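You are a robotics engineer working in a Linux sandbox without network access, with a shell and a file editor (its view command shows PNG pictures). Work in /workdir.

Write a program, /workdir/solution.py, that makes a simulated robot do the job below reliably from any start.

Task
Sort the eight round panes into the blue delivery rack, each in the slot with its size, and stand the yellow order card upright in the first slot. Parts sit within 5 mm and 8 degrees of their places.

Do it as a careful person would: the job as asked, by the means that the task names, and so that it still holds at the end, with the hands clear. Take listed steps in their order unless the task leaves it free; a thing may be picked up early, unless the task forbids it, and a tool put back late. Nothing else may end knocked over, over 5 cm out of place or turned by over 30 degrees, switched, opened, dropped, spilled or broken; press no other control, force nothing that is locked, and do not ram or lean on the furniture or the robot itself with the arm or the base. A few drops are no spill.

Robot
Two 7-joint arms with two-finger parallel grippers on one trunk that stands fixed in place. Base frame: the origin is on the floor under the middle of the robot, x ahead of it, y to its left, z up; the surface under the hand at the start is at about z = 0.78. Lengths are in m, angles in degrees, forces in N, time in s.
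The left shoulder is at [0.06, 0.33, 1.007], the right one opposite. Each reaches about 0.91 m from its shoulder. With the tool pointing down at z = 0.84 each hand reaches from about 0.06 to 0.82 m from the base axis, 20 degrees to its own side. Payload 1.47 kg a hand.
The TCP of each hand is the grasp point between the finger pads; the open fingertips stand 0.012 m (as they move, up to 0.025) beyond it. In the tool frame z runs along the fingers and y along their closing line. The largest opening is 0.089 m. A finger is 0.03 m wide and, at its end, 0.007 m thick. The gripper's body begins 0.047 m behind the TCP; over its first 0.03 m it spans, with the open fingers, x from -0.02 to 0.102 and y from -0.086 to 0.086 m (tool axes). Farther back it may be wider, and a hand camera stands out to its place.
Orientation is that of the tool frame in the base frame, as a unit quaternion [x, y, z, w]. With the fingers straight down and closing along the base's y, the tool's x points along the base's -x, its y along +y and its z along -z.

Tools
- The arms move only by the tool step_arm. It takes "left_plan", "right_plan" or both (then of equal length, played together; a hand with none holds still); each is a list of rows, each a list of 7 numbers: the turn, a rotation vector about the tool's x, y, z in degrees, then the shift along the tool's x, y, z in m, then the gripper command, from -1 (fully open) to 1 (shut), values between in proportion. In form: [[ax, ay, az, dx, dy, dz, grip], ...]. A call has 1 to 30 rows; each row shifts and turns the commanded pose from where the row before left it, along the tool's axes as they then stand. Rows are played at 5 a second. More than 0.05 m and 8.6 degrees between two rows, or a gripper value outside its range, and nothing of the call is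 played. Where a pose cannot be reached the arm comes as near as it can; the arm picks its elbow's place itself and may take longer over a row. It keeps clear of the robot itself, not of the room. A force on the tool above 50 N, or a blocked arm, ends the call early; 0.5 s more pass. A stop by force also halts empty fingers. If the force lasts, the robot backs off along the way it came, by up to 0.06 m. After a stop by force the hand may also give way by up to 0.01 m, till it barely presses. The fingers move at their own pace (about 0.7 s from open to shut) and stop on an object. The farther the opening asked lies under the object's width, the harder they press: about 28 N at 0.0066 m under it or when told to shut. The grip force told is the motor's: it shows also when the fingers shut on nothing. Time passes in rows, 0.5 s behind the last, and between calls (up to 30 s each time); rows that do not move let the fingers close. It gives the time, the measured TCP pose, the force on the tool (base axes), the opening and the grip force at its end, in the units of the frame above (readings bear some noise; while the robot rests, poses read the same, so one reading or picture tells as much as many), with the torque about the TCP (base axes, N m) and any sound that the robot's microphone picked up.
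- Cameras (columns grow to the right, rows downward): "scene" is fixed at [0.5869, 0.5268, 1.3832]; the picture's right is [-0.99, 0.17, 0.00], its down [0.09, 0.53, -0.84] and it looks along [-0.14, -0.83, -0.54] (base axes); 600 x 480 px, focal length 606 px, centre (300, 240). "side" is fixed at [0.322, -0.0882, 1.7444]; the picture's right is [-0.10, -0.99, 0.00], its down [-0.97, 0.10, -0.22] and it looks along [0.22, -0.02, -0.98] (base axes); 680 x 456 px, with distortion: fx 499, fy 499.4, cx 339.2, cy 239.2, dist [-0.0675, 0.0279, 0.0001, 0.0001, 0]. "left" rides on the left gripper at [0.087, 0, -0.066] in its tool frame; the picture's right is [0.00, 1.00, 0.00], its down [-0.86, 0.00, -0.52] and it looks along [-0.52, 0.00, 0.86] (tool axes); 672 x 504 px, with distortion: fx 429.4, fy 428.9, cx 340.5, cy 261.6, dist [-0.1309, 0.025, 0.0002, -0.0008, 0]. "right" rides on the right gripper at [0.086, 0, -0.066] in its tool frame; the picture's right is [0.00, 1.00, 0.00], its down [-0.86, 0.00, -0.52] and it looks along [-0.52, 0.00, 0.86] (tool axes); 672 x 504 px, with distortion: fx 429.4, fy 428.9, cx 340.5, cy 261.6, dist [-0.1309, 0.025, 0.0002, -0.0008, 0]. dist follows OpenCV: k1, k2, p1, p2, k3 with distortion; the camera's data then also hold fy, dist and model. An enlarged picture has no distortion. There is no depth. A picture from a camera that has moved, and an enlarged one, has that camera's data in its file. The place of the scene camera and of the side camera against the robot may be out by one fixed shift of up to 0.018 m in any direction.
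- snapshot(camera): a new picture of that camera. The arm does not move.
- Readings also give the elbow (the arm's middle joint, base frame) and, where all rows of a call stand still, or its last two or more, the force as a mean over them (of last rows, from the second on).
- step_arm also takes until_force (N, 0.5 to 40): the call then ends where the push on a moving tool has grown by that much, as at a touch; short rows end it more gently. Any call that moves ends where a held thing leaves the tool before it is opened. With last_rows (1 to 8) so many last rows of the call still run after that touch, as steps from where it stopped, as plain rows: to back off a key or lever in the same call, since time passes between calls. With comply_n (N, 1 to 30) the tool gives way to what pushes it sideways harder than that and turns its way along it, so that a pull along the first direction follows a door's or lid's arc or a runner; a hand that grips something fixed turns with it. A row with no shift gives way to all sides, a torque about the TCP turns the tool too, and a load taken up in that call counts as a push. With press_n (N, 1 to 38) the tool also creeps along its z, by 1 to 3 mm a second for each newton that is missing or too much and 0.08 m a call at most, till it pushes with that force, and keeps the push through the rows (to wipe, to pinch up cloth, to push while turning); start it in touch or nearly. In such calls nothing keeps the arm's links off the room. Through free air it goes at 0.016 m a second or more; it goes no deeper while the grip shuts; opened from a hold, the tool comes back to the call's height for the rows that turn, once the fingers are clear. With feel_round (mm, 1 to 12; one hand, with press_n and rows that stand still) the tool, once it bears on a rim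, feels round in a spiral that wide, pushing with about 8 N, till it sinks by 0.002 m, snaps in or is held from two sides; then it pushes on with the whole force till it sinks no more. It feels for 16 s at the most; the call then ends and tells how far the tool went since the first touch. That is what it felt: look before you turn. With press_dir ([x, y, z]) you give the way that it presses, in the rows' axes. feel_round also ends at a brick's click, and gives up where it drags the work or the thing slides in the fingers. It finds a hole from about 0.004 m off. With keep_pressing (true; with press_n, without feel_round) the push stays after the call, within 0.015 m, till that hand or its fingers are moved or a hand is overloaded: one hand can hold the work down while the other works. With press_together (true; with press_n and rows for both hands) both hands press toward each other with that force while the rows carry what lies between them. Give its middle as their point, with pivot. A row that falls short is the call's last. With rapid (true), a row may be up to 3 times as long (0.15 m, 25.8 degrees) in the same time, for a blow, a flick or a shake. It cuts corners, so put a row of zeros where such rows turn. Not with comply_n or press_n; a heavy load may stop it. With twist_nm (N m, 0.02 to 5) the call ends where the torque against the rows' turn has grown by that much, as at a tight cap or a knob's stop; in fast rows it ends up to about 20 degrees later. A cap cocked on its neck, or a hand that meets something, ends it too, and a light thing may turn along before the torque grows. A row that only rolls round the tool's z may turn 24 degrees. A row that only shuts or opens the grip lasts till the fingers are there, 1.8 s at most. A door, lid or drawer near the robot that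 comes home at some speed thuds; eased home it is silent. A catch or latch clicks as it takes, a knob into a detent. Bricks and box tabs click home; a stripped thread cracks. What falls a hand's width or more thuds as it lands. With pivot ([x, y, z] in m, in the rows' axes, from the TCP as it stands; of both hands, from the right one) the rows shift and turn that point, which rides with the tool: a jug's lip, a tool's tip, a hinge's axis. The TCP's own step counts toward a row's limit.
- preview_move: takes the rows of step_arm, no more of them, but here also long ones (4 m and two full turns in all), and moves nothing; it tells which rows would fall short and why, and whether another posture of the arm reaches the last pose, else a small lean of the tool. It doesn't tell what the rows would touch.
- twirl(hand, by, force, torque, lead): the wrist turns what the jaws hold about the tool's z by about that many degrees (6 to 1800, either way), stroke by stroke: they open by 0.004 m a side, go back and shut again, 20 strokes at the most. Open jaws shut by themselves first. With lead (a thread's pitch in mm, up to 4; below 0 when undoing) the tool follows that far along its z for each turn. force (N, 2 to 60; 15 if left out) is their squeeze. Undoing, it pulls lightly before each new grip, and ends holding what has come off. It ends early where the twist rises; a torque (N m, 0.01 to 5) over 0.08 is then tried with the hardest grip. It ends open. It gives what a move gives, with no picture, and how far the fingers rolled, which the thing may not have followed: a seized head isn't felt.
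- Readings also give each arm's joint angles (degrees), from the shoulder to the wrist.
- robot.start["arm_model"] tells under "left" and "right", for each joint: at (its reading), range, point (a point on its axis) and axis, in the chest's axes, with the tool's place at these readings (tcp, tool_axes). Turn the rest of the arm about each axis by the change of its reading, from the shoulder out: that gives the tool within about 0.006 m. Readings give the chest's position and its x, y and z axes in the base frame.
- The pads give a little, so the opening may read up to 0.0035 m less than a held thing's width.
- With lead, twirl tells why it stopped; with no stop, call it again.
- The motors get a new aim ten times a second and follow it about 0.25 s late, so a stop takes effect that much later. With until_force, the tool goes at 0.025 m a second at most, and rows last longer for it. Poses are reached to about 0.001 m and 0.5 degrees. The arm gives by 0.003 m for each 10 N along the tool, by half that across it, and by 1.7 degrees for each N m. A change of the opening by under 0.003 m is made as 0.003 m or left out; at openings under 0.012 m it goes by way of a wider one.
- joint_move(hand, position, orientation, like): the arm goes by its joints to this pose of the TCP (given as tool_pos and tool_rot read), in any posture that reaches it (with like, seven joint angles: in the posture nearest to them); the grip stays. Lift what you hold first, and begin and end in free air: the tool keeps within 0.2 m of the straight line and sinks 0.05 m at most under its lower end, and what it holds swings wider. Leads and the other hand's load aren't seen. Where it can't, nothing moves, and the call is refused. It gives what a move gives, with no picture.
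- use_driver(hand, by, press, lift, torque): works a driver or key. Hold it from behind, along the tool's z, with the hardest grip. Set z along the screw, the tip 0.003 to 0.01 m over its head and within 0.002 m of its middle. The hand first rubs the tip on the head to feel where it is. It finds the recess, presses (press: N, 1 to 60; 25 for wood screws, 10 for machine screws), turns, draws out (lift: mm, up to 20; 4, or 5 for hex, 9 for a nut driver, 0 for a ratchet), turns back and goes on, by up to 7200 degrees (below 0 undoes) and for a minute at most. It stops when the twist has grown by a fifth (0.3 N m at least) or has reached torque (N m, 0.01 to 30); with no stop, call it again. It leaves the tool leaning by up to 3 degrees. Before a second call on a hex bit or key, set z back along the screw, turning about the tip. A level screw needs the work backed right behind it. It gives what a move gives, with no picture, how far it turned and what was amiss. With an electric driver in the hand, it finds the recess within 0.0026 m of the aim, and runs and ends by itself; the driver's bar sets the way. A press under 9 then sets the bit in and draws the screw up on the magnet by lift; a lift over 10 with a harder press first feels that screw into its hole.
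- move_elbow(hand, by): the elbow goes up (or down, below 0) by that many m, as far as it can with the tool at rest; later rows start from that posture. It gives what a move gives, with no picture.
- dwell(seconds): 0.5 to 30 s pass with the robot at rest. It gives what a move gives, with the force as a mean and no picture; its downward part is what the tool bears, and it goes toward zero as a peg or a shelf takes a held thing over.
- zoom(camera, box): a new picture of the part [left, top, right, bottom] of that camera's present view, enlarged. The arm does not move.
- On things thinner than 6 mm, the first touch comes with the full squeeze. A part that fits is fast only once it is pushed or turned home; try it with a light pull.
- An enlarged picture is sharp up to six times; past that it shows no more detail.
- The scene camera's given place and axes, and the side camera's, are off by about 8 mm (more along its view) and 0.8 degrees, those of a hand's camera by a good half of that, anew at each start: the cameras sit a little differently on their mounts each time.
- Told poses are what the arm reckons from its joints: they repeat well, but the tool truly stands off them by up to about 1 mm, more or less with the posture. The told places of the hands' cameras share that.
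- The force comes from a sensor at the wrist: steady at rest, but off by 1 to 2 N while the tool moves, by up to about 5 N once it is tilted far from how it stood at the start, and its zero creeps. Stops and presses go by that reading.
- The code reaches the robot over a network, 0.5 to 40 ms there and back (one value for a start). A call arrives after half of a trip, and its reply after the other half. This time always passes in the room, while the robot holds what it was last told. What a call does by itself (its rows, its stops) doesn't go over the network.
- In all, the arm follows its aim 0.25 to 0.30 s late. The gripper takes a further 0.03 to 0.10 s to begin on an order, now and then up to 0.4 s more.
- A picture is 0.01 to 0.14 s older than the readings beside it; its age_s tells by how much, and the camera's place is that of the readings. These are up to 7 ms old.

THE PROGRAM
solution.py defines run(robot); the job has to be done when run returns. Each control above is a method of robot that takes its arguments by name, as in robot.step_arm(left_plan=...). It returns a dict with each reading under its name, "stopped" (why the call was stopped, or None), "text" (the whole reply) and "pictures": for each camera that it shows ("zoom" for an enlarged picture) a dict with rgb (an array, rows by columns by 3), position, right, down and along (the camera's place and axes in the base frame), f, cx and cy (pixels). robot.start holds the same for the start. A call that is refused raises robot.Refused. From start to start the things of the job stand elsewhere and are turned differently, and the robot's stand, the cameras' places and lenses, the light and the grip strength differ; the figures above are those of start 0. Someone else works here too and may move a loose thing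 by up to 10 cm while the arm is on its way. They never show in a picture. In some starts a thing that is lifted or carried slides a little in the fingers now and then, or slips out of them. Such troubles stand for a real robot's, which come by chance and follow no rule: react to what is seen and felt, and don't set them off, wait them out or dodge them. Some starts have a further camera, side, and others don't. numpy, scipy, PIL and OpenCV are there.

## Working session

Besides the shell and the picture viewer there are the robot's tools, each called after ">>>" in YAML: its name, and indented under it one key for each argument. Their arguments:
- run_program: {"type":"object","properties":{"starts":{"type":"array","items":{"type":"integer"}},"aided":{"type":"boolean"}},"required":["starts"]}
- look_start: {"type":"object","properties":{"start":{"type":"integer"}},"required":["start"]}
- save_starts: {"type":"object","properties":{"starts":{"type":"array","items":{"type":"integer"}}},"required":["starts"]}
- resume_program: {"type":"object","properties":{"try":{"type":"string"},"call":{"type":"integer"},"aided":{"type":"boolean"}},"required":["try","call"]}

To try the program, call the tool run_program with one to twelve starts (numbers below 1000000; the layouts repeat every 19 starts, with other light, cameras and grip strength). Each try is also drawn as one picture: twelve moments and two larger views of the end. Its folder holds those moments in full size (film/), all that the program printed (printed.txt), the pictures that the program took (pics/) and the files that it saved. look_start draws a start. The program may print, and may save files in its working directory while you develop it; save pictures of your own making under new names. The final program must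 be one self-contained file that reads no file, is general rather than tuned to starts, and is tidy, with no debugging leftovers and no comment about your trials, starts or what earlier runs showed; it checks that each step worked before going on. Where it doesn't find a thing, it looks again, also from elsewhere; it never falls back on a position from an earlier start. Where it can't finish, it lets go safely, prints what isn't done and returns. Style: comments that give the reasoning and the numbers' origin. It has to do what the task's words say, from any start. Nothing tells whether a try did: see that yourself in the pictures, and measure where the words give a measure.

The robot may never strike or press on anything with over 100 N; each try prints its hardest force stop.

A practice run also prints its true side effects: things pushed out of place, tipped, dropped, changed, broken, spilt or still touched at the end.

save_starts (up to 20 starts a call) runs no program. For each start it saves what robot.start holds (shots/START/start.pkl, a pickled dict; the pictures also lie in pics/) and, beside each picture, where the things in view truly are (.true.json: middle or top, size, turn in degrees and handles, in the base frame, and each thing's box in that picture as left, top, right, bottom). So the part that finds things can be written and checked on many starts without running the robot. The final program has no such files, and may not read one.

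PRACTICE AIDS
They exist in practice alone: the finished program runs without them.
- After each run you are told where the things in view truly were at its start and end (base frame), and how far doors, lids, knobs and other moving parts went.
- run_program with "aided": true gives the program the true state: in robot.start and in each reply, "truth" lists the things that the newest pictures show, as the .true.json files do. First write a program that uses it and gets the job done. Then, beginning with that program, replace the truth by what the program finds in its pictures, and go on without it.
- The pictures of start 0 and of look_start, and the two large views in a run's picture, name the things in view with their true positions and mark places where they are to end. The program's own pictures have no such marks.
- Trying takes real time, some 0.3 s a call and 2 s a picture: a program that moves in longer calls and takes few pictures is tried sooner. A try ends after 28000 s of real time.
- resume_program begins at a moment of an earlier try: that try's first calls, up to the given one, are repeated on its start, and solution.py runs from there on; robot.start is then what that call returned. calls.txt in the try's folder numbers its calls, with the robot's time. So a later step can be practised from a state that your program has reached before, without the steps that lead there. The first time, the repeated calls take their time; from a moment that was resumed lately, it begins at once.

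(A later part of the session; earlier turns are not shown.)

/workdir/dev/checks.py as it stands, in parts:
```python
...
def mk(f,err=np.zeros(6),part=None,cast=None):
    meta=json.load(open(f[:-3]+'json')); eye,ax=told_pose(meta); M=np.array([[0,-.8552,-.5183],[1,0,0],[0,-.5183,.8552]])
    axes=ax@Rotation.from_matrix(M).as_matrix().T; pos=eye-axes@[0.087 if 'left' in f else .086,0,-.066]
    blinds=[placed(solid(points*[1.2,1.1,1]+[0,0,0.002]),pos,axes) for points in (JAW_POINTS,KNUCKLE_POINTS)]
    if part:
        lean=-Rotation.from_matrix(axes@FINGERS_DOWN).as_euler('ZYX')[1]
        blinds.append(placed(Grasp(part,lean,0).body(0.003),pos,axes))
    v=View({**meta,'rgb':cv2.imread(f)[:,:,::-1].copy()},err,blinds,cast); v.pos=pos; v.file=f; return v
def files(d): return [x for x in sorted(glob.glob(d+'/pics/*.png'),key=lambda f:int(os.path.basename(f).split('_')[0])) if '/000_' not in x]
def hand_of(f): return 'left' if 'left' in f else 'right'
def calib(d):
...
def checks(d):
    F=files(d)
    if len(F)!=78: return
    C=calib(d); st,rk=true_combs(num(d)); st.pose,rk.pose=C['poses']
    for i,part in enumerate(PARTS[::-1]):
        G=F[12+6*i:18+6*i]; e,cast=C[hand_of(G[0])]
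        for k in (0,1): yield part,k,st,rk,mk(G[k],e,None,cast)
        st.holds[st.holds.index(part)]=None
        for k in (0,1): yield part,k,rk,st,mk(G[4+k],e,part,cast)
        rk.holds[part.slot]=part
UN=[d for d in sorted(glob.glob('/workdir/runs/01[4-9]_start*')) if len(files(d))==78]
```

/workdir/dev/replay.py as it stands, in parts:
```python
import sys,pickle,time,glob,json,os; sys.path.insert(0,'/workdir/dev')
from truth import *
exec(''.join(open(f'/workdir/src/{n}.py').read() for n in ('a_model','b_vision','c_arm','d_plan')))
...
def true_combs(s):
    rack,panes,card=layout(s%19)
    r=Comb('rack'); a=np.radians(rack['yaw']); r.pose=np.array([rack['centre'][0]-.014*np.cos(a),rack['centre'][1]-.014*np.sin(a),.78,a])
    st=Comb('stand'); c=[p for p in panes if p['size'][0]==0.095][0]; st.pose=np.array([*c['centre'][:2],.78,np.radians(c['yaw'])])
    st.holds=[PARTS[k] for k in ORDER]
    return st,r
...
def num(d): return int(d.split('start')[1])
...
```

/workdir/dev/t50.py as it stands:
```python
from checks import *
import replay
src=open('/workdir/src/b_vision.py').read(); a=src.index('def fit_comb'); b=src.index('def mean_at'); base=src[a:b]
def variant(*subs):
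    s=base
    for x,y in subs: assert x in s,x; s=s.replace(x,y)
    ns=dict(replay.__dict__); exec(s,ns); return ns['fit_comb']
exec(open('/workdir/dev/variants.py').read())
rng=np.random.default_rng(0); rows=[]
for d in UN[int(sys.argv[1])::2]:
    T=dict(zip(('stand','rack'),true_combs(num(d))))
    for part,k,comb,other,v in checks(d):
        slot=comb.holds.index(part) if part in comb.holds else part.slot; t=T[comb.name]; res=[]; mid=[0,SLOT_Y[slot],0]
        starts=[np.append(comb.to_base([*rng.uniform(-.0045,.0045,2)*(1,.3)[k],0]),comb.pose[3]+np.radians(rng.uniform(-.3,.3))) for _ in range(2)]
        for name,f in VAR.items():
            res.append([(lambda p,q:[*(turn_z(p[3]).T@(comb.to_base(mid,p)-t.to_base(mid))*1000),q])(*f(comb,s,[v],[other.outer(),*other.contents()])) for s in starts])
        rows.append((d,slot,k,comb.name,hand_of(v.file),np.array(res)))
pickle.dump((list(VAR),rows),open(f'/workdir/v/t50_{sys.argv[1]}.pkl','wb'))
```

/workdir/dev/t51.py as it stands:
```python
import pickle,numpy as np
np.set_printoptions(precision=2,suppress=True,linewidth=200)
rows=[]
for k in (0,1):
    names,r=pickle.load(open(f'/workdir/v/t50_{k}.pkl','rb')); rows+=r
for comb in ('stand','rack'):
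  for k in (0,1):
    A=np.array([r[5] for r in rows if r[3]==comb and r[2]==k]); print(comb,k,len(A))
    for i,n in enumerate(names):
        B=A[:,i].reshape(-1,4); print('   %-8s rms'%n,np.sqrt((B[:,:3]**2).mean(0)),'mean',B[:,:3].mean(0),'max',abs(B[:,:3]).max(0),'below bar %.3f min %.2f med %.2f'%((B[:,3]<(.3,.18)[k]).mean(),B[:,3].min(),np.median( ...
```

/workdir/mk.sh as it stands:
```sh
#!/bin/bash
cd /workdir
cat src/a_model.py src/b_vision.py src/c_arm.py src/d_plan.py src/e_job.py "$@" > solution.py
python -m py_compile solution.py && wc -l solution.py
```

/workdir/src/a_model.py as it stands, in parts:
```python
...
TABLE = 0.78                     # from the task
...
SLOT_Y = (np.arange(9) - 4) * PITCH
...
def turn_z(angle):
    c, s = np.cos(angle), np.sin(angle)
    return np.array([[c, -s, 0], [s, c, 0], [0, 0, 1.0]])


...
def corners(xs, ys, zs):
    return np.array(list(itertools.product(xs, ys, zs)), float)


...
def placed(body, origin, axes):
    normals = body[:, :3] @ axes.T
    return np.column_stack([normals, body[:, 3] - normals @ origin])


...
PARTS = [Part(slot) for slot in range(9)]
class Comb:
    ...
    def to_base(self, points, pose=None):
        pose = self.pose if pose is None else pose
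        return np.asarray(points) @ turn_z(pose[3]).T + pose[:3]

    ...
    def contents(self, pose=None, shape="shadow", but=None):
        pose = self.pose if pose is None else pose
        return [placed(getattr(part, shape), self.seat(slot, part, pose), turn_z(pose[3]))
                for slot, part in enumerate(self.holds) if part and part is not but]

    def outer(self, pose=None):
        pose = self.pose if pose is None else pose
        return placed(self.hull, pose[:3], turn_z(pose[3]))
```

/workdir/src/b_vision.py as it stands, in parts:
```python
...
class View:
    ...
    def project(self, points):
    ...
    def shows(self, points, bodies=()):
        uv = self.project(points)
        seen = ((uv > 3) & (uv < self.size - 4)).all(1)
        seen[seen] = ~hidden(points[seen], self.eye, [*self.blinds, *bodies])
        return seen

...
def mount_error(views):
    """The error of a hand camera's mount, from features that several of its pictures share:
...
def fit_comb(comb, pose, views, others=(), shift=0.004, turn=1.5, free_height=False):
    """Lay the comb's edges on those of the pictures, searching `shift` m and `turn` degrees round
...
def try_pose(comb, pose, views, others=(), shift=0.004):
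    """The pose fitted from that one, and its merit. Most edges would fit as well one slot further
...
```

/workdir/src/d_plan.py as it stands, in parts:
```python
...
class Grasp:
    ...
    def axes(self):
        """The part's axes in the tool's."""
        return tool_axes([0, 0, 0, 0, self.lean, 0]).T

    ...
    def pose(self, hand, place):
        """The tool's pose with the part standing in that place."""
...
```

View /workdir/v/a.png

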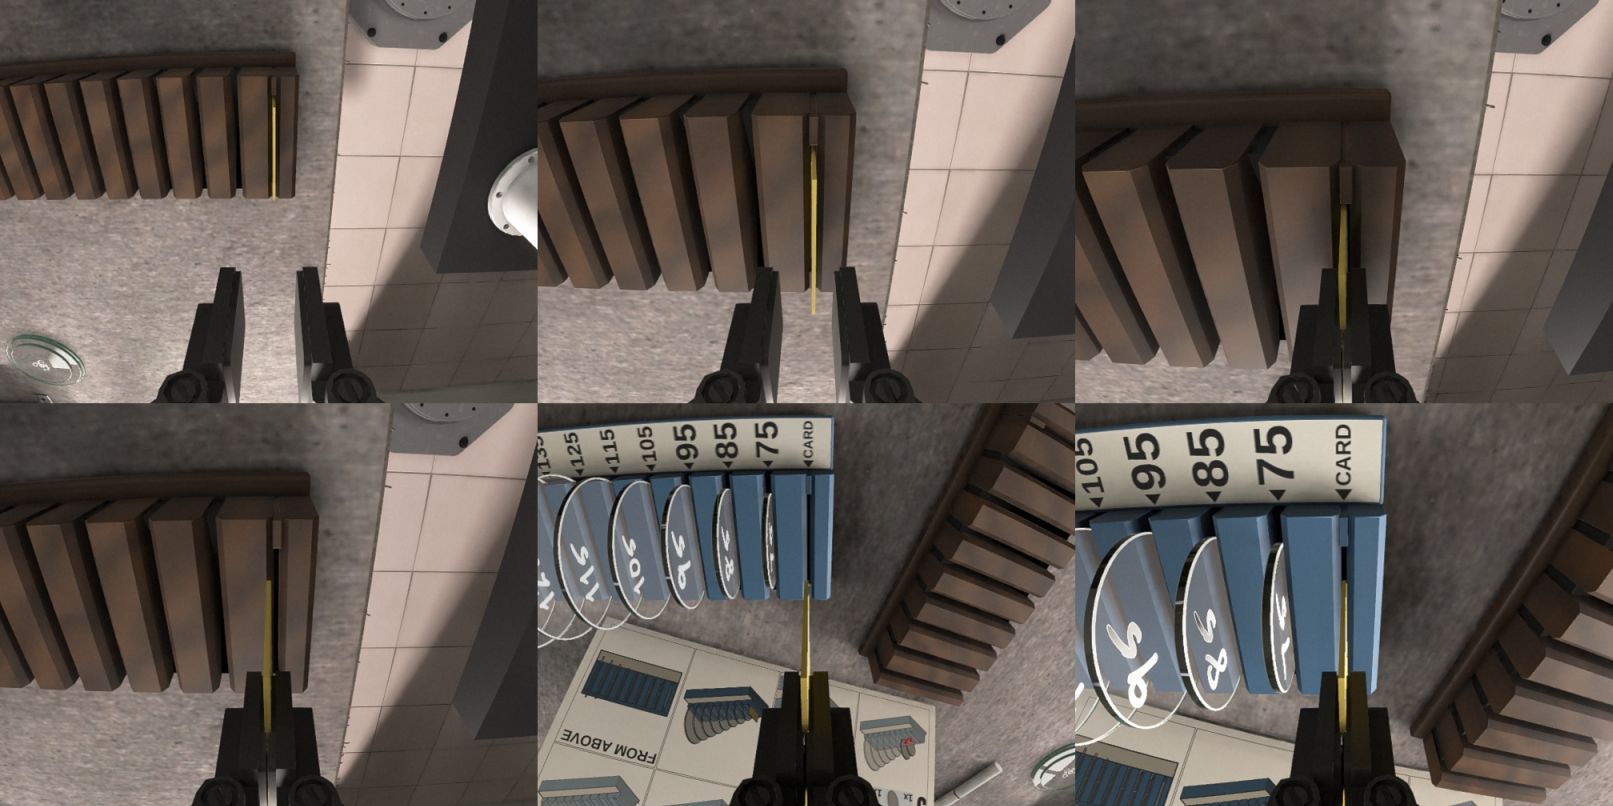

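```bash
cd /workdir; cp solution.py v/solution_016.py; cat > dev/peek.py <<'E'

def run(robot):
    np.set_printoptions(precision=2, suppress=True, linewidth=200)
    s = robot.start
    print({k: v for k, v in s.items() if k in ("stopped", "t")})
    def show(tag, r):
        p = robot.snapshot(camera="left"); R = Rotation.from_quat(r["left_tool_rot"]).as_matrix(); pos = np.array(r["left_tool_pos"])
        for t in p.get("truth", []):
            if t["name"] == "order card":
                print(tag, "tcp", pos * 1000, "card in tool", R.T @ (t["centre"] - pos) * 1000, {k: v for k, v in t.items() if k in ("centre", "yaw", "tilt", "size", "foot_top_z")},
                      "gap", r["left_finger_gap"], "F", r["left_ft_force"], r["stopped"])
    r = robot.dwell(seconds=0.5); show("now", r)
    r = robot.step_arm(left_plan=[[0, 0, 0, 0, 0, 0.005, 1]] * 12, until_force=4); show("down", r)
    print(r["text"][:300])
E
./mk.sh dev/peek.py
```

```text
1145 solution.py
```

>>> resume_program:
  try: "016_start50"
  call: 213
  aided: true

```text
start 50: the program ran to its end; ended at 377 s after 4 calls; force stops 0; side effects: pr slip is still touched; picture: runs/017_start50/film.png
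truly, at the start (base frame, m): delivery rack middle [0.571, -0.055, 0.809], turned -160.0 degrees; round pane middle [0.425, 0.234, 0.854], turned -90.0 degrees; round pane middle [0.456, 0.234, 0.837], turned -90.0 degrees; round pane middle [0.487, 0.234, 0.866], turned -90.0 degrees; round pane middle [0.518, 0.233, 0.849], turned -90.0 degrees; round pane middle [0.549, 0.233, 0.878], turned -90.0 degrees; round pane middle [0.58, 0.233, 0.843], turned -90.0 degrees; round pane middle [0.611, 0.233, 0.872], turned -90.0 degrees; round pane middle [0.642, 0.233, 0.86], turned -90.0 degrees; order card middle [0.394, 0.234, 0.842], turned -90.0 degrees; pane stand middle [0.518, 0.233, 0.809], turned -90.0 degrees
truly, at the end (base frame, m): delivery rack middle [0.571, -0.055, 0.809], turned -160.0 degrees; round pane middle [0.584, -0.051, 0.854], turned -160.0 degrees; round pane middle [0.552, 0.037, 0.837], turned -160.0 degrees; round pane middle [0.605, -0.109, 0.866], turned -160.0 degrees; round pane middle [0.574, -0.022, 0.849], turned -160.0 degrees; round pane middle [0.627, -0.167, 0.878], turned -160.0 degrees; round pane middle [0.563, 0.007, 0.843], turned -160.0 degrees; round pane middle [0.616, -0.138, 0.872], turned -160.0 degrees; round pane middle [0.595, -0.08, 0.86], turned -160.0 degrees; order card middle [0.542, 0.063, 0.865], turned -160.0 degrees; pane stand middle [0.519, 0.234, 0.809], turned -90.0 degrees; leaflet middle [0.809, 0.096, 0.913], turned -89.0 degrees; curled sandpaper middle [0.721, -0.282, 0.801], its own corners [[0.758, -0.307, 0.83], [0.683, -0.26, 0.83], [0.692, -0.244, 0.81], [0.767, -0.29, 0.809]], 36% lying open
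{'stopped': None, 't': 374.3}
now tcp [541.5  61.3 919.1] card in tool [-0.7   0.43 26.1 ] {'centre': [0.542, 0.062, 0.893], 'size': [0.072, 0.002, 0.056], 'yaw': -160.0, 'tilt': 0, 'foot_top_z': [0.865, 0.921]} gap 0.0015 F [-0.7, 0.1, -0.3] None
down tcp [541.2  61.9 891.1] card in tool [-1.16  0.65 26.1 ] {'centre': [0.542, 0.063, 0.865], 'size': [0.072, 0.002, 0.056], 'yaw': -160.0, 'tilt': 0, 'foot_top_z': [0.837, 0.893]} gap 0.0015 F [-1.0, 0.8, 0.3] stopped in row 8 (left hand): the force on the tool changed by as much as was asked; the commanded pose now lies on the row's line, as far along as the tool got
t: 377.4
left_tool_pos: [0.5412, 0.0619, 0.8911]
left_tool_rot: [-0.174, 0.985, 0.002, -0.001]
left_ft_force: [-1.0, 0.8, 0.3]
left_ft_torque: [0.02, -0.04, -0.01]
left_finger_gap: 0.0015
left_grasp_force: 18.7
left_joint angles: [50.4, 21.4, -23.9, 104.0, 10.0, 56.9, -137.5]
left_elbow: [0.173, 0.2
```

```bash
cd /workdir; ./mk.sh; cat > dev/t53.py <<'E'
from checks import *
tiles=[]
for d,h in (('016_start50','left'),('015_start41','left'),('014_start34','right'),('015_start47','right')):
    d='/workdir/runs/'+d; F=[f for f in files(d)[:12] if h in f]; e=calib(d)[h][0]; print(d[-7:],h,e*1000)
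    im=np.sort([cv2.imread(f) for f in F],axis=0)[-2]; v=mk(F[0],e)
    M=np.array([[0,-.8552,-.5183],[1,0,0],[0,-.5183,.8552]]); axes=v.told[1]@Rotation.from_matrix(M).as_matrix().T
    c=v.project(v.pos+axes@[0,0,.01]); x0,y0=int(c[0])-80,290; S=4
    t=cv2.resize((255*(im[y0:y0+130,x0:x0+160]/255)**.6).astype(np.uint8),None,fx=S,fy=S,interpolation=cv2.INTER_CUBIC)
    for p in corners((-.015,.015),(-.0165,-.0095,.0095,.0165),[.025]):
        u=(v.project(v.pos+axes@p)-[x0,y0]+.5)*S; cv2.circle(t,tuple(u.astype(int).tolist()),3,(0,0,255),-1)
    tiles.append(t)
cv2.imwrite('/workdir/v/a.png',np.vstack([np.hstack(tiles[:2]),np.hstack(tiles[2:])]))
E
python dev/t53.py
```

```text
1131 solution.py
start50 left [ 2.1  -5.02 -5.95  5.04 -7.63 -0.99]
start41 left [ 0.73  3.5  -3.41  7.71 -5.47 -4.65]
start34 right [  0.5    1.9    0.91  -5.29  -9.3  -11.73]
start47 right [ 1.75 -0.96  4.02  7.98  8.04 -1.51]
```

View /workdir/v/a.png

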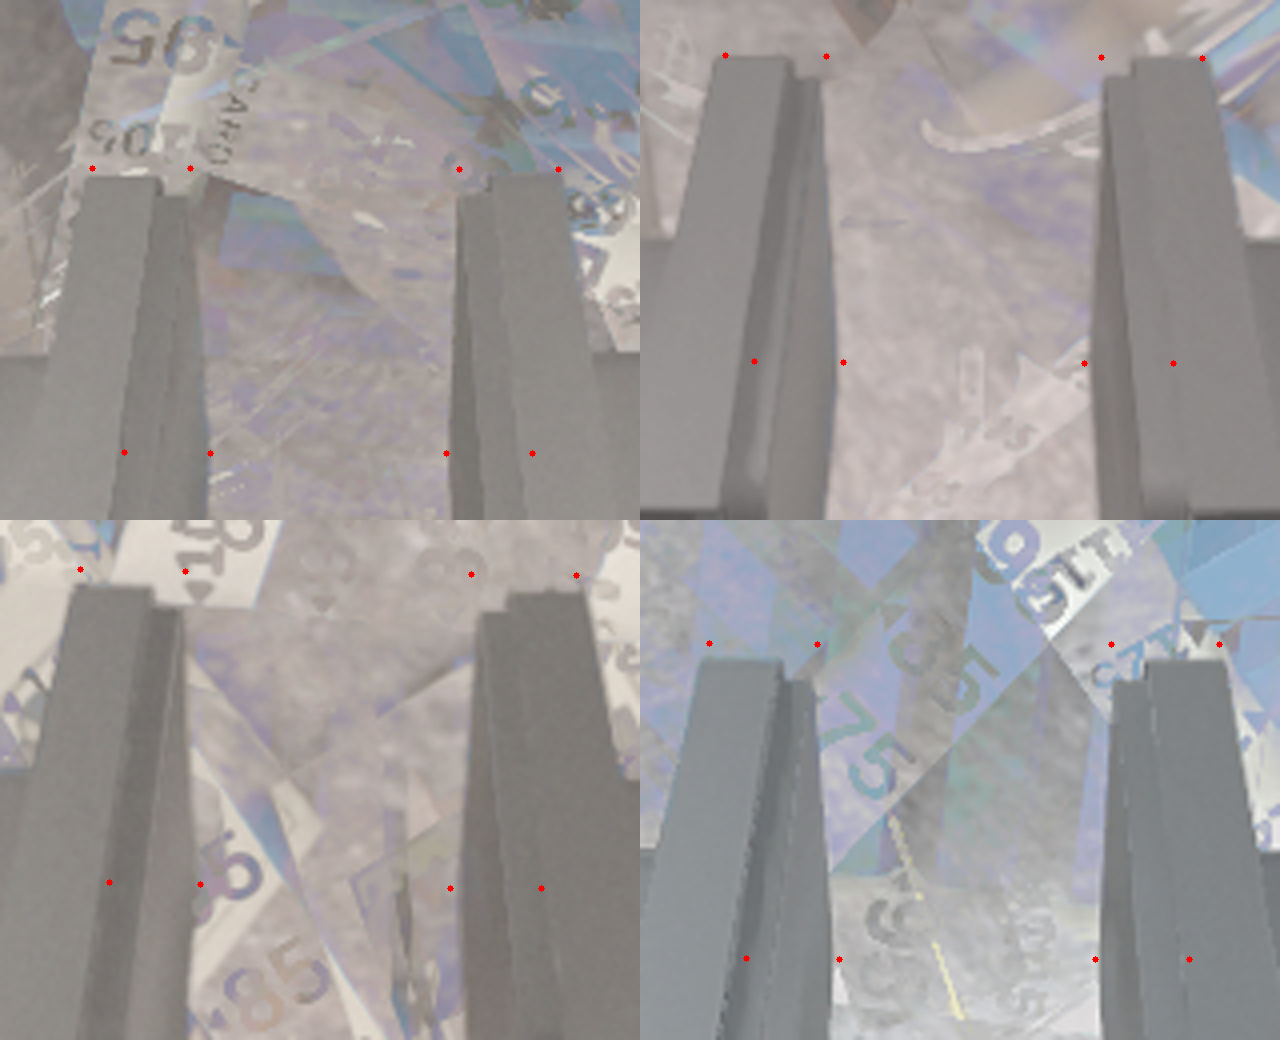

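```bash
cd /workdir; cat > dev/t54.py <<'E'
from checks import *
d='/workdir/runs/016_start50'; F=files(d); C=calib(d); st,rk=true_combs(50); T={c:c.pose.copy() for c in (st,rk)}; st.pose,rk.pose=C['poses']
rel=lambda c,p:(turn_z(p[3]).T@(c.to_base([0,SLOT_Y[0],0],p)-c.to_base([0,SLOT_Y[0],0],T[c]))*1000)[:2]
print('survey',rel(st,st.pose),rel(rk,rk.pose)); tiles=[]
for i,part in enumerate(PARTS[::-1]):
    G=F[12+6*i:18+6*i]; h=hand_of(G[0]); e,cast=C[h]; s=f'{part.slot} {h}'
    for k,comb,other in ((0,st,rk),(1,st,rk),(4,rk,st),(5,rk,st)):
        if k==4: st.holds[st.holds.index(part)]=None
        v=mk(G[k],e,part if k>3 else None,cast); O=[other.outer(),*other.contents()]
        fits=[try_pose(comb,comb.pose,[v],O,x) for x in (.003,.005,.007)]; p,m=max(fits,key=lambda f:f[1]); comb.pose=p
        s+=f' | {rel(comb,p)} {m:.2f}'
        if i==8:
            print('   card',k,[(rel(comb,a),round(float(b),2)) for a,b in fits],'from truth',(lambda a,b:(rel(comb,a),round(float(b),2)))(*try_pose(comb,T[comb],[v],O,.002)),'tcp',(turn_z(p[3]).T@(v.pos-comb.to_base([0,SLOT_Y[0],0],T[comb]))*1000))
            if k in (1,5):
                im=cv2.resize(cv2.imread(G[k])[:380,60:460],None,fx=2,fy=2,interpolation=cv2.INTER_CUBIC); im=(255*(im/255)**.7).astype(np.uint8)
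                B=[*O,*comb.contents(p),*(placed(b,p[:3],turn_z(p[3])) for b in comb.bodies)]; P=comb.to_base(comb.middles,p)
                for u in v.project(P[v.shows(P,B)]): cv2.circle(im,tuple(((u-[60,0]+.5)*2).astype(int).tolist()),2,(0,0,255),-1)
                tiles.append(im)
    print(s); rk.holds[part.slot]=part
cv2.imwrite('/workdir/v/a.png',np.hstack(tiles))
E
python dev/t54.py
```

```text
survey [-0.84 -2.01] [0.67 0.74]
8 right | [ 0.12 -0.63] 0.69 | [ 0.21 -0.79] 0.67 | [1.93 0.06] 0.81 | [ 2.25 -0.16] 0.74
7 left | [1.58 0.43] 0.63 | [0.59 0.18] 0.55 | [1.16 0.86] 0.60 | [1.89 0.15] 0.44
6 right | [-0.97 -0.95] 0.59 | [-1.02 -1.01] 0.53 | [ 1.29 -0.31] 0.78 | [ 1.28 -0.89] 0.51
5 left | [ 2.18 -1.36] 0.61 | [ 0.47 -0.44] 0.34 | [-0.26  0.41] 0.57 | [-0.21  0.52] 0.34
4 left | [1.28 4.35] 0.51 | [1.4  0.75] 0.37 | [1.31 1.99] 0.48 | [2.66 1.15] 0.42
3 left | [2.12 1.94] 0.47 | [1.91 0.59] 0.39 | [1.37 2.08] 0.55 | [0.32 1.37] 0.63
2 left | [2.5  1.54] 0.38 | [2.55 0.75] 0.33 | [-0.11  2.01] 0.70 | [0.02 1.35] 0.51
1 left | [1.46 4.61] 0.37 | [1.02 1.23] 0.24 | [-0.06  2.26] 0.64 | [-0.45  1.12] 0.52
   card 0 [(array([1.39, 3.39]), 0.29), (array([1.31, 5.43]), 0.4), (array([1.31, 5.43]), 0.4)] from truth (array([ 1.31, -0.98]), 0.31) tcp [  1.75   4.09 256.06]
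   card 1 [(array([0.96, 3.46]), 0.27), (array([1.03, 3.45]), 0.28), (array([1.06, 3.46]), 0.28)] from truth (array([1.08, 1.72]), 0.27) tcp [ -0.89   4.03 138.18]
   card 4 [(array([0.02, 2.65]), 0.66), (array([-0.01,  2.65]), 0.66), (array([-0.01,  2.65]), 0.68)] from truth (array([-0.01,  2.65]), 0.67) tcp [ -1.69   1.45 253.39]
   card 5 [(array([0.01, 4.78]), 0.52), (array([0.02, 4.78]), 0.52), (array([0.02, 4.79]), 0.52)] from truth (array([0.02, 1.68]), 0.4) tcp [ -1.28   1.   139.37]
0 left | [1.31 5.43] 0.40 | [1.03 3.45] 0.28 | [-0.01  2.65] 0.68 | [0.02 4.78] 0.52
```

View /workdir/v/a.png

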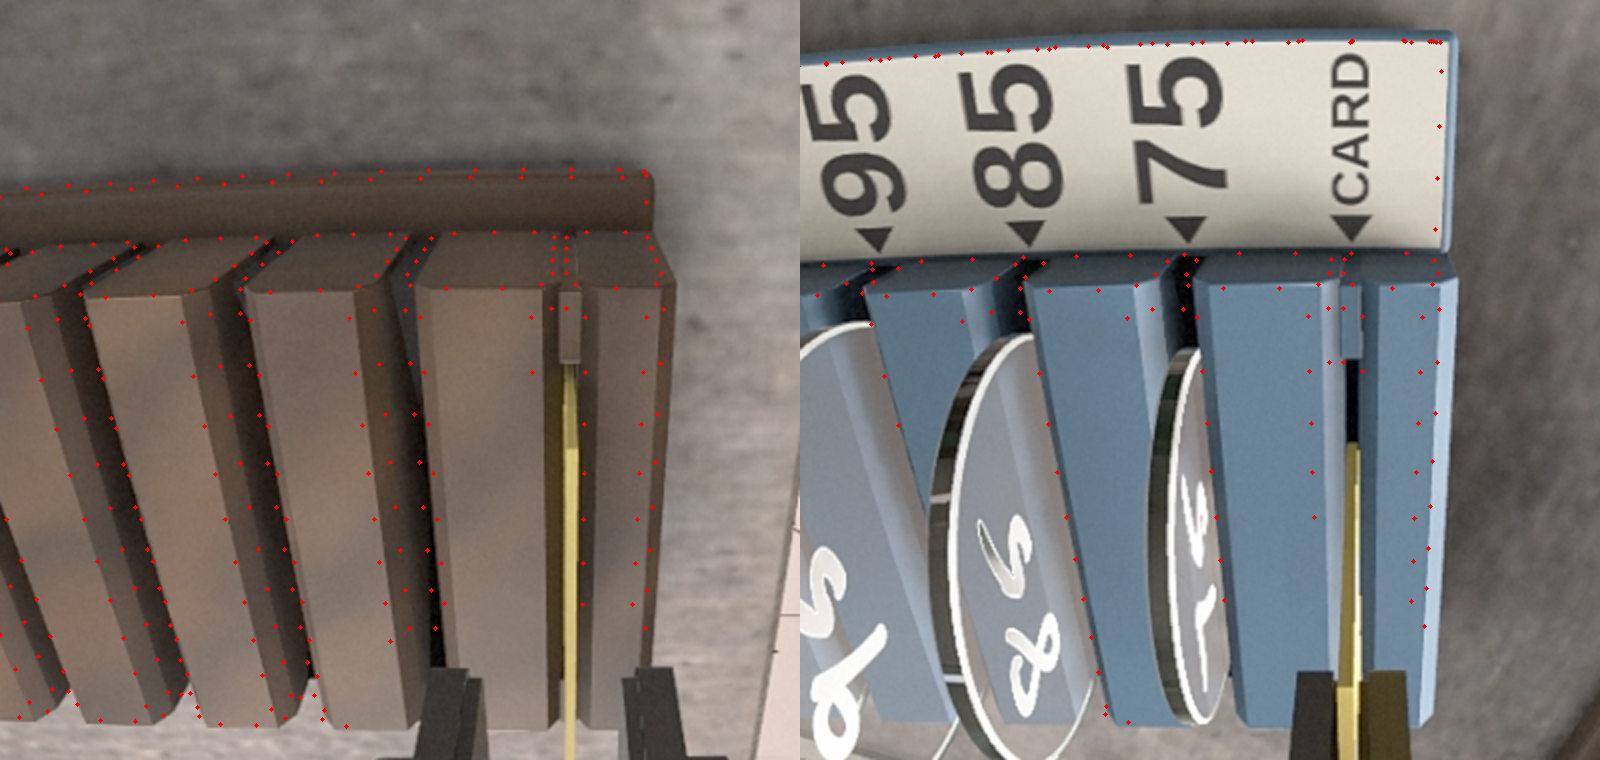

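```bash
cd /workdir; cat > dev/t55.py <<'E'
from checks import *
Z=np.arange(-10,11,2)/1000
for d in ('016_start50','015_start41','014_start31'):
    d='/workdir/runs/'+d; F=files(d); C=calib(d); h='left'; e,cast=C[h]; G=[f for f in F[:12] if h in f]
    print(d[-7:],'sift',mount_error([mk(f) for f in G])*1000,'final',e*1000)
    for c,p in zip(true_combs(num(d)),C['poses']):
        V=[mk(f,e) for f in G]; print('  tour',c.name,np.array([fit_comb(c,p+[0,0,z,0],V)[1] for z in Z]),'free',(fit_comb(c,p,V,free_height=True)[0][2]-TABLE)*1000)
    st,rk=true_combs(num(d))
    for i,part in enumerate(PARTS[::-1][:9 if '50' in d else 2]):
        G=F[12+6*i:18+6*i]
        if h in G[0] and i in (0,1,5,7,8):
            v=mk(G[1],e,None,cast); print('  close',part.slot,np.array([fit_comb(st,st.pose+[0,0,z,0],[v],shift=.005)[1] for z in Z]))
        st.holds[st.holds.index(part)]=None
E
python dev/t55.py
```

```text
start50 sift [ 2.1  -4.4  -6.98  5.04 -7.63 -0.99] final [ 2.1  -5.02 -5.95  5.04 -7.63 -0.99]
  tour stand [0.35 0.36 0.41 0.44 0.56 0.56 0.53 0.47 0.45 0.4  0.38] free -0.14339381594263845
  tour rack [0.27 0.28 0.34 0.33 0.38 0.37 0.36 0.34 0.3  0.3  0.28] free -0.9871329771204973
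  close 7 [0.5  0.46 0.47 0.42 0.42 0.55 0.64 0.63 0.55 0.49 0.58]
  close 3 [0.25 0.23 0.29 0.24 0.25 0.38 0.52 0.35 0.27 0.3  0.29]
  close 1 [0.23 0.21 0.22 0.24 0.33 0.24 0.38 0.5  0.34 0.29 0.27]
  close 0 [0.24 0.24 0.26 0.22 0.31 0.27 0.44 0.48 0.3  0.39 0.24]
start41 sift [ 0.73  5.49 -6.7   7.71 -5.47 -4.65] final [ 0.73  3.5  -3.41  7.71 -5.47 -4.65]
  tour stand [0.31 0.28 0.33 0.35 0.37 0.37 0.38 0.33 0.3  0.29 0.34] free -0.13200860204165554
  tour rack [0.19 0.25 0.25 0.3  0.35 0.39 0.41 0.4  0.38 0.36 0.3 ] free 0.6580198063936837
  close 8 [0.33 0.42 0.53 0.34 0.52 0.55 0.6  0.43 0.44 0.42 0.34]
  close 7 [0.45 0.45 0.37 0.42 0.61 0.63 0.68 0.55 0.53 0.47 0.57]
start31 sift [ 3.86 -1.17 -6.32  1.19  3.78 10.43] final [ 3.86 -1.14 -6.37  1.19  3.78 10.43]
  tour stand [0.34 0.44 0.46 0.48 0.54 0.58 0.54 0.51 0.43 0.42 0.45] free -0.5228613944293636
  tour rack [0.26 0.34 0.39 0.42 0.49 0.57 0.51 0.37 0.32 0.3  0.3 ] free 0.48832935975107183
  close 7 [0.56 0.42 0.45 0.5  0.57 0.53 0.52 0.58 0.54 0.51 0.47]
```

```bash
cd /workdir; sed -i "s/    if len(F)!=78: return/    if len(F)!=78 and 'start50' not in d: return/; s/if len(files(d))==78\]/if len(files(d))==78 or '016_start50' in d]/" dev/checks.py
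cat > dev/variants.py <<'E'
F0=variant()
best=lambda S,fh:(lambda c,p,*a:max((F0(c,p+[0,0,z/1000,0],*a,shift=s/1000,free_height=fh) for z,s in S),key=lambda r:r[1]))
P=lambda *a:list(itertools.product(*a))
VAR={'3,5,7':best(P([0],(3,5,7)),False),'357 h':best(P([0],(3,5,7)),True),'z3x47 h':best(P((0,-3,3),(4,7)),True),'z3x357 h':best(P((0,-3,3),(3,5,7)),True)}
E
cat >> dev/t51.py <<'E'
for i,n in enumerate(names): print(n,[(r[0][-2:],r[3][0],r[1],r[2],round(float(r[5][i,abs(r[5][i,:,1]).argmax(),1]),1)) for r in rows if abs(r[5][i,:,1]).max()>1.7])
E
rm v/t50_*; (python dev/t50.py 0 & python dev/t50.py 1; wait); python dev/t51.py
```

```text
Still running in the background as job /tmp/bash_jobs.1000/d7dd4104b77c (pid 6251).
```

```bash
cat /tmp/bash_jobs.1000/d7dd4104b77c/stdout /tmp/bash_jobs.1000/d7dd4104b77c/stderr
```

```text
stand 0 180
   3,5,7    rms [0.99 0.8  0.  ] mean [-0.2  -0.01  0.  ] max [3.26 5.44 0.  ] below bar 0.003 min 0.25 med 0.66
   357 h    rms [1.03 0.66 0.98] mean [-0.17 -0.1   0.28] max [3.31 3.21 4.14] below bar 0.003 min 0.30 med 0.67
   z3x47 h  rms [1.04 0.67 1.04] mean [-0.16 -0.09  0.31] max [3.31 2.73 4.16] below bar 0.000 min 0.43 med 0.68
   z3x357 h rms [1.04 0.67 1.04] mean [-0.16 -0.09  0.31] max [3.31 2.73 4.16] below bar 0.000 min 0.43 med 0.68
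stand 1 180
   3,5,7    rms [0.9  0.66 0.  ] mean [-0.27 -0.    0.  ] max [2.21 3.47 0.  ] below bar 0.000 min 0.24 med 0.54
   357 h    rms [0.93 0.57 0.93] mean [-0.2  -0.07  0.41] max [2.39 1.62 3.03] below bar 0.000 min 0.35 med 0.58
   z3x47 h  rms [0.93 0.61 1.01] mean [-0.2  -0.08  0.46] max [2.39 3.86 3.03] below bar 0.000 min 0.36 med 0.58
   z3x357 h rms [0.93 0.6  1.01] mean [-0.2  -0.08  0.46] max [2.4  3.88 3.03] below bar 0.000 min 0.35 med 0.58
rack 0 180
   3,5,7    rms [0.86 0.67 0.  ] mean [ 0.26 -0.01  0.  ] max [2.83 2.65 0.  ] below bar 0.000 min 0.44 med 0.64
   357 h    rms [0.94 0.69 1.12] mean [0.36 0.16 0.83] max [2.7  2.67 3.34] below bar 0.000 min 0.45 med 0.65
   z3x47 h  rms [0.99 0.69 1.13] mean [0.4  0.16 0.85] max [2.7  2.67 3.35] below bar 0.000 min 0.46 med 0.66
   z3x357 h rms [1.   0.69 1.13] mean [0.4  0.16 0.86] max [2.7  2.67 3.35] below bar 0.000 min 0.46 med 0.66
rack 1 180
   3,5,7    rms [0.74 0.68 0.  ] mean [ 0.15 -0.13  0.  ] max [2.34 4.78 0.  ] below bar 0.000 min 0.30 med 0.59
   357 h    rms [0.85 0.62 1.11] mean [0.25 0.13 0.86] max [3.03 4.81 3.07] below bar 0.000 min 0.44 med 0.65
   z3x47 h  rms [0.87 0.59 1.19] mean [0.34 0.14 0.94] max [3.01 2.33 3.09] below bar 0.000 min 0.44 med 0.66
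   z3x357 h rms [0.89 0.59 1.19] mean [0.33 0.14 0.95] max [3.03 2.33 3.09] below bar 0.000 min 0.45 med 0.66
3,5,7 [('31', 's', 1, 0, -1.7), ('50', 's', 1, 0, 4.3), ('50', 'r', 4, 0, 2.0), ('50', 's', 4, 0, 1.9), ('50', 'r', 3, 0, 2.1), ('50', 'r', 2, 0, 2.0), ('50', 's', 2, 0, 4.6), ('50', 'r', 1, 0, 2.3), ('50', 's', 0, 0, 5.4), ('50', 's', 0, 1, 3.5), ('50', 'r', 0, 0, 2.7), ('50', 'r', 0, 1, 4.8)]
357 h [('50', 'r', 7, 0, 1.8), ('50', 's', 1, 0, 1.9), ('50', 'r', 4, 0, 2.7), ('50', 'r', 4, 1, 2.3), ('50', 's', 4, 0, 2.2), ('50', 'r', 3, 0, 2.6), ('50', 'r', 3, 1, 2.0), ('50', 's', 6, 0, 1.9), ('50', 'r', 2, 0, 2.5), ('50', 'r', 2, 1, 2.1), ('50', 's', 2, 0, 3.2), ('50', 'r', 1, 0, 2.5), ('50', 's', 0, 0, 2.7), ('50', 'r', 0, 0, 2.5), ('50', 'r', 0, 1, 4.8)]
z3x47 h [('31', 's', 5, 1, -3.9), ('50', 'r', 7, 0, 1.8), ('50', 's', 1, 0, 1.9), ('50', 'r', 4, 0, 2.7), ('50', 'r', 4, 1, 2.3), ('50', 's', 4, 0, 2.2), ('50', 'r', 3, 0, 2.6), ('50', 'r', 3, 1, 2.0), ('50', 's', 6, 0, 1.9), ('50', 'r', 2, 0, 2.5), ('50', 'r', 2, 1, 2.1), ('50', 's', 2, 0, 2.4), ('50', 'r', 1, 0, 2.5), ('50', 'r', 1, 1, 1.8), ('50', 's', 0, 0, 2.7), ('50', 'r', 0, 0, 2.5), ('50', 'r', 0, 1, 2.0)]
z3x357 h [('31', 's', 5, 1, -3.9), ('50', 'r', 7, 0, 1.8), ('50', 's', 1, 0, 1.9), ('50', 'r', 4, 0, 2.7), ('50', 'r', 4, 1, 2.3), ('50', 's', 4, 0, 2.2), ('50', 'r', 3, 0, 2.6), ('50', 'r', 3, 1, 2.0), ('50', 's', 6, 0, 1.9), ('50', 'r', 2, 0, 2.5), ('50', 'r', 2, 1, 2.1), ('50', 's', 2, 0, 2.4), ('50', 'r', 1, 0, 2.5), ('50', 'r', 1, 1, 1.8), ('50', 's', 0, 0, 2.7), ('50', 'r', 0, 0, 2.5), ('50', 'r', 0, 1, 2.0)]
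```

```bash
cd /workdir; cat > dev/t56.py <<'E'
from checks import *
rng=np.random.default_rng(0); rows=[]
def best(c,p,V,O,S):
    q,m=max((fit_comb(c,p+[0,0,z/1000,0],V,O,shift=s/1000,free_height=True) for z,s in itertools.product((0,-3,3),S)),key=lambda r:r[1])
    z=q[2]; q[2]=TABLE; return q,m,z-TABLE
for d in UN[int(sys.argv[1])::2]:
    T=dict(zip(('stand','rack'),true_combs(num(d))))
    for part,k,comb,other,v in checks(d):
        slot=comb.holds.index(part) if part in comb.holds else part.slot; t=T[comb.name]; mid=[0,SLOT_Y[slot],0]; O=[other.outer(),*other.contents()]
        err=lambda p,q,z:[*(turn_z(p[3]).T@(comb.to_base(mid,p)-t.to_base(mid))*1000)[:2],z*1000,q]
        if k==0:
            far=best(comb,np.append(comb.to_base([*rng.uniform(-.004,.004,2),0]),comb.pose[3]+np.radians(rng.uniform(-.3,.3))),[v],O,(4,7)); v0=v; res=[far]*2
        else: res=[best(comb,far[0],[v],O,[2]),best(comb,far[0],[v0,v],O,[2])]
        rows.append((d,slot,k,comb.name,hand_of(v.file),np.array([[err(*r)] for r in res])))
pickle.dump((['narrow','joint'],rows),open(f'/workdir/v/t50_{sys.argv[1]}.pkl','wb'))
E
rm v/t50_*; (python dev/t56.py 0 & python dev/t56.py 1; wait); python dev/t51.py | cut -c1-420
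```

```text
stand 0 180
   narrow   rms [1.04 0.67 1.04] mean [-0.16 -0.09  0.31] max [3.31 2.73 4.15] below bar 0.000 min 0.43 med 0.67
   joint    rms [1.04 0.67 1.04] mean [-0.16 -0.09  0.31] max [3.31 2.73 4.15] below bar 0.000 min 0.43 med 0.67
stand 1 180
   narrow   rms [0.93 0.57 1.  ] mean [-0.2  -0.07  0.47] max [2.39 1.52 3.08] below bar 0.000 min 0.36 med 0.58
   joint    rms [1.   0.63 0.98] mean [-0.2  -0.09  0.39] max [3.18 2.71 4.21] below bar 0.000 min 0.38 med 0.61
rack 0 180
   narrow   rms [1.   0.69 1.13] mean [0.41 0.15 0.86] max [2.67 2.67 3.34] below bar 0.000 min 0.46 med 0.66
   joint    rms [1.   0.69 1.13] mean [0.41 0.15 0.86] max [2.67 2.67 3.34] below bar 0.000 min 0.46 med 0.66
rack 1 180
   narrow   rms [0.89 0.59 1.19] mean [0.34 0.14 0.95] max [3.03 2.33 3.09] below bar 0.000 min 0.41 med 0.65
   joint    rms [0.93 0.64 1.22] mean [0.37 0.15 0.93] max [2.74 2.59 4.35] below bar 0.000 min 0.39 med 0.62
narrow [('50', 'r', 7, 0, 1.8), ('50', 's', 1, 0, 1.9), ('50', 'r', 4, 0, 2.7), ('50', 'r', 4, 1, 2.3), ('50', 's', 4, 0, 2.2), ('50', 'r', 3, 0, 2.6), ('50', 'r', 3, 1, 2.0), ('50', 's', 6, 0, 1.8), ('50', 'r', 2, 0, 2.5), ('50', 'r', 2, 1, 2.1), ('50', 's', 2, 0, 2.4), ('50', 'r', 1, 0, 2.5), ('50', 'r', 1, 1, 1.8), ('50', 's', 0, 0, 2.7), ('50', 'r', 0, 0, 2.5), ('50', 'r', 0, 1, 2.0)]
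joint [('50', 'r', 7, 0, 1.8), ('50', 's', 1, 0, 1.9), ('50', 'r', 4, 0, 2.7), ('50', 'r', 4, 1, 2.6), ('50', 's', 4, 0, 2.2), ('50', 's', 4, 1, 1.9), ('50', 'r', 3, 0, 2.6), ('50', 'r', 3, 1, 2.5), ('50', 's', 6, 0, 1.8), ('50', 'r', 2, 0, 2.5), ('50', 'r', 2, 1, 2.3), ('50', 's', 2, 0, 2.4), ('50', 's', 2, 1, 2.3), ('50', 'r', 1, 0, 2.5), ('50', 'r', 1, 1, 2.2), ('50', 's', 0, 0, 2.7), ('50', 's', 0, 1, 2.7), ('50'
```

```bash
cd /workdir; ls; ls src dev; cat mk.sh; wc -l src/* solution.py
```

```text
__pycache__
dev
mk.sh
pics
runs
shots
solution.py
src
start0
summ.py
v
dev:
aided.py
ba.py
base.py
checks.py
drops.py
e1.py
e2.py
e3.py
geo0.py
geo1.py
geo2.py
kin.py
logger.py
measure.py
peek.py
replay.py
res0.pkl
res1.pkl
set0.pkl
set1.pkl
t1.py
t10.py
t11.py
t12.py
t13.py
t14.py
t15.py
t16.py
t17.py
t18.py
t19.py
t2.py
t20.py
t21.py
t22.py
t23.py
t24.py
t25.py
t26.py
t27.py
t28.py
t29.pkl
t29.py
t3.py
t30.py
t31.py
t32.py
t33.py
t34.py
t35.py
t36.py
t37.py
t38.py
t39.py
t4.py
t40.py
t41.py
t42.py
t43.py
t44.py
t45.py
t46.py
t47.py
t48.py
t49.py
t5.py
t50.py
t51.py
t52.py
t53.py
t54.py
t55.py
t56.py
t6.py
t7.py
t8.py
t9.py
truth.py
variants.py

src:
a_model.py
b_vision.py
c_arm.py
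d_plan.py
e_job.py
#!/bin/bash
cd /workdir
cat src/a_model.py src/b_vision.py src/c_arm.py src/d_plan.py src/e_job.py "$@" > solution.py
python -m py_compile solution.py && wc -l solution.py
   156 src/a_model.py
   301 src/b_vision.py
   220 src/c_arm.py
   117 src/d_plan.py
   337 src/e_job.py
  1131 solution.py
  2262 total
```

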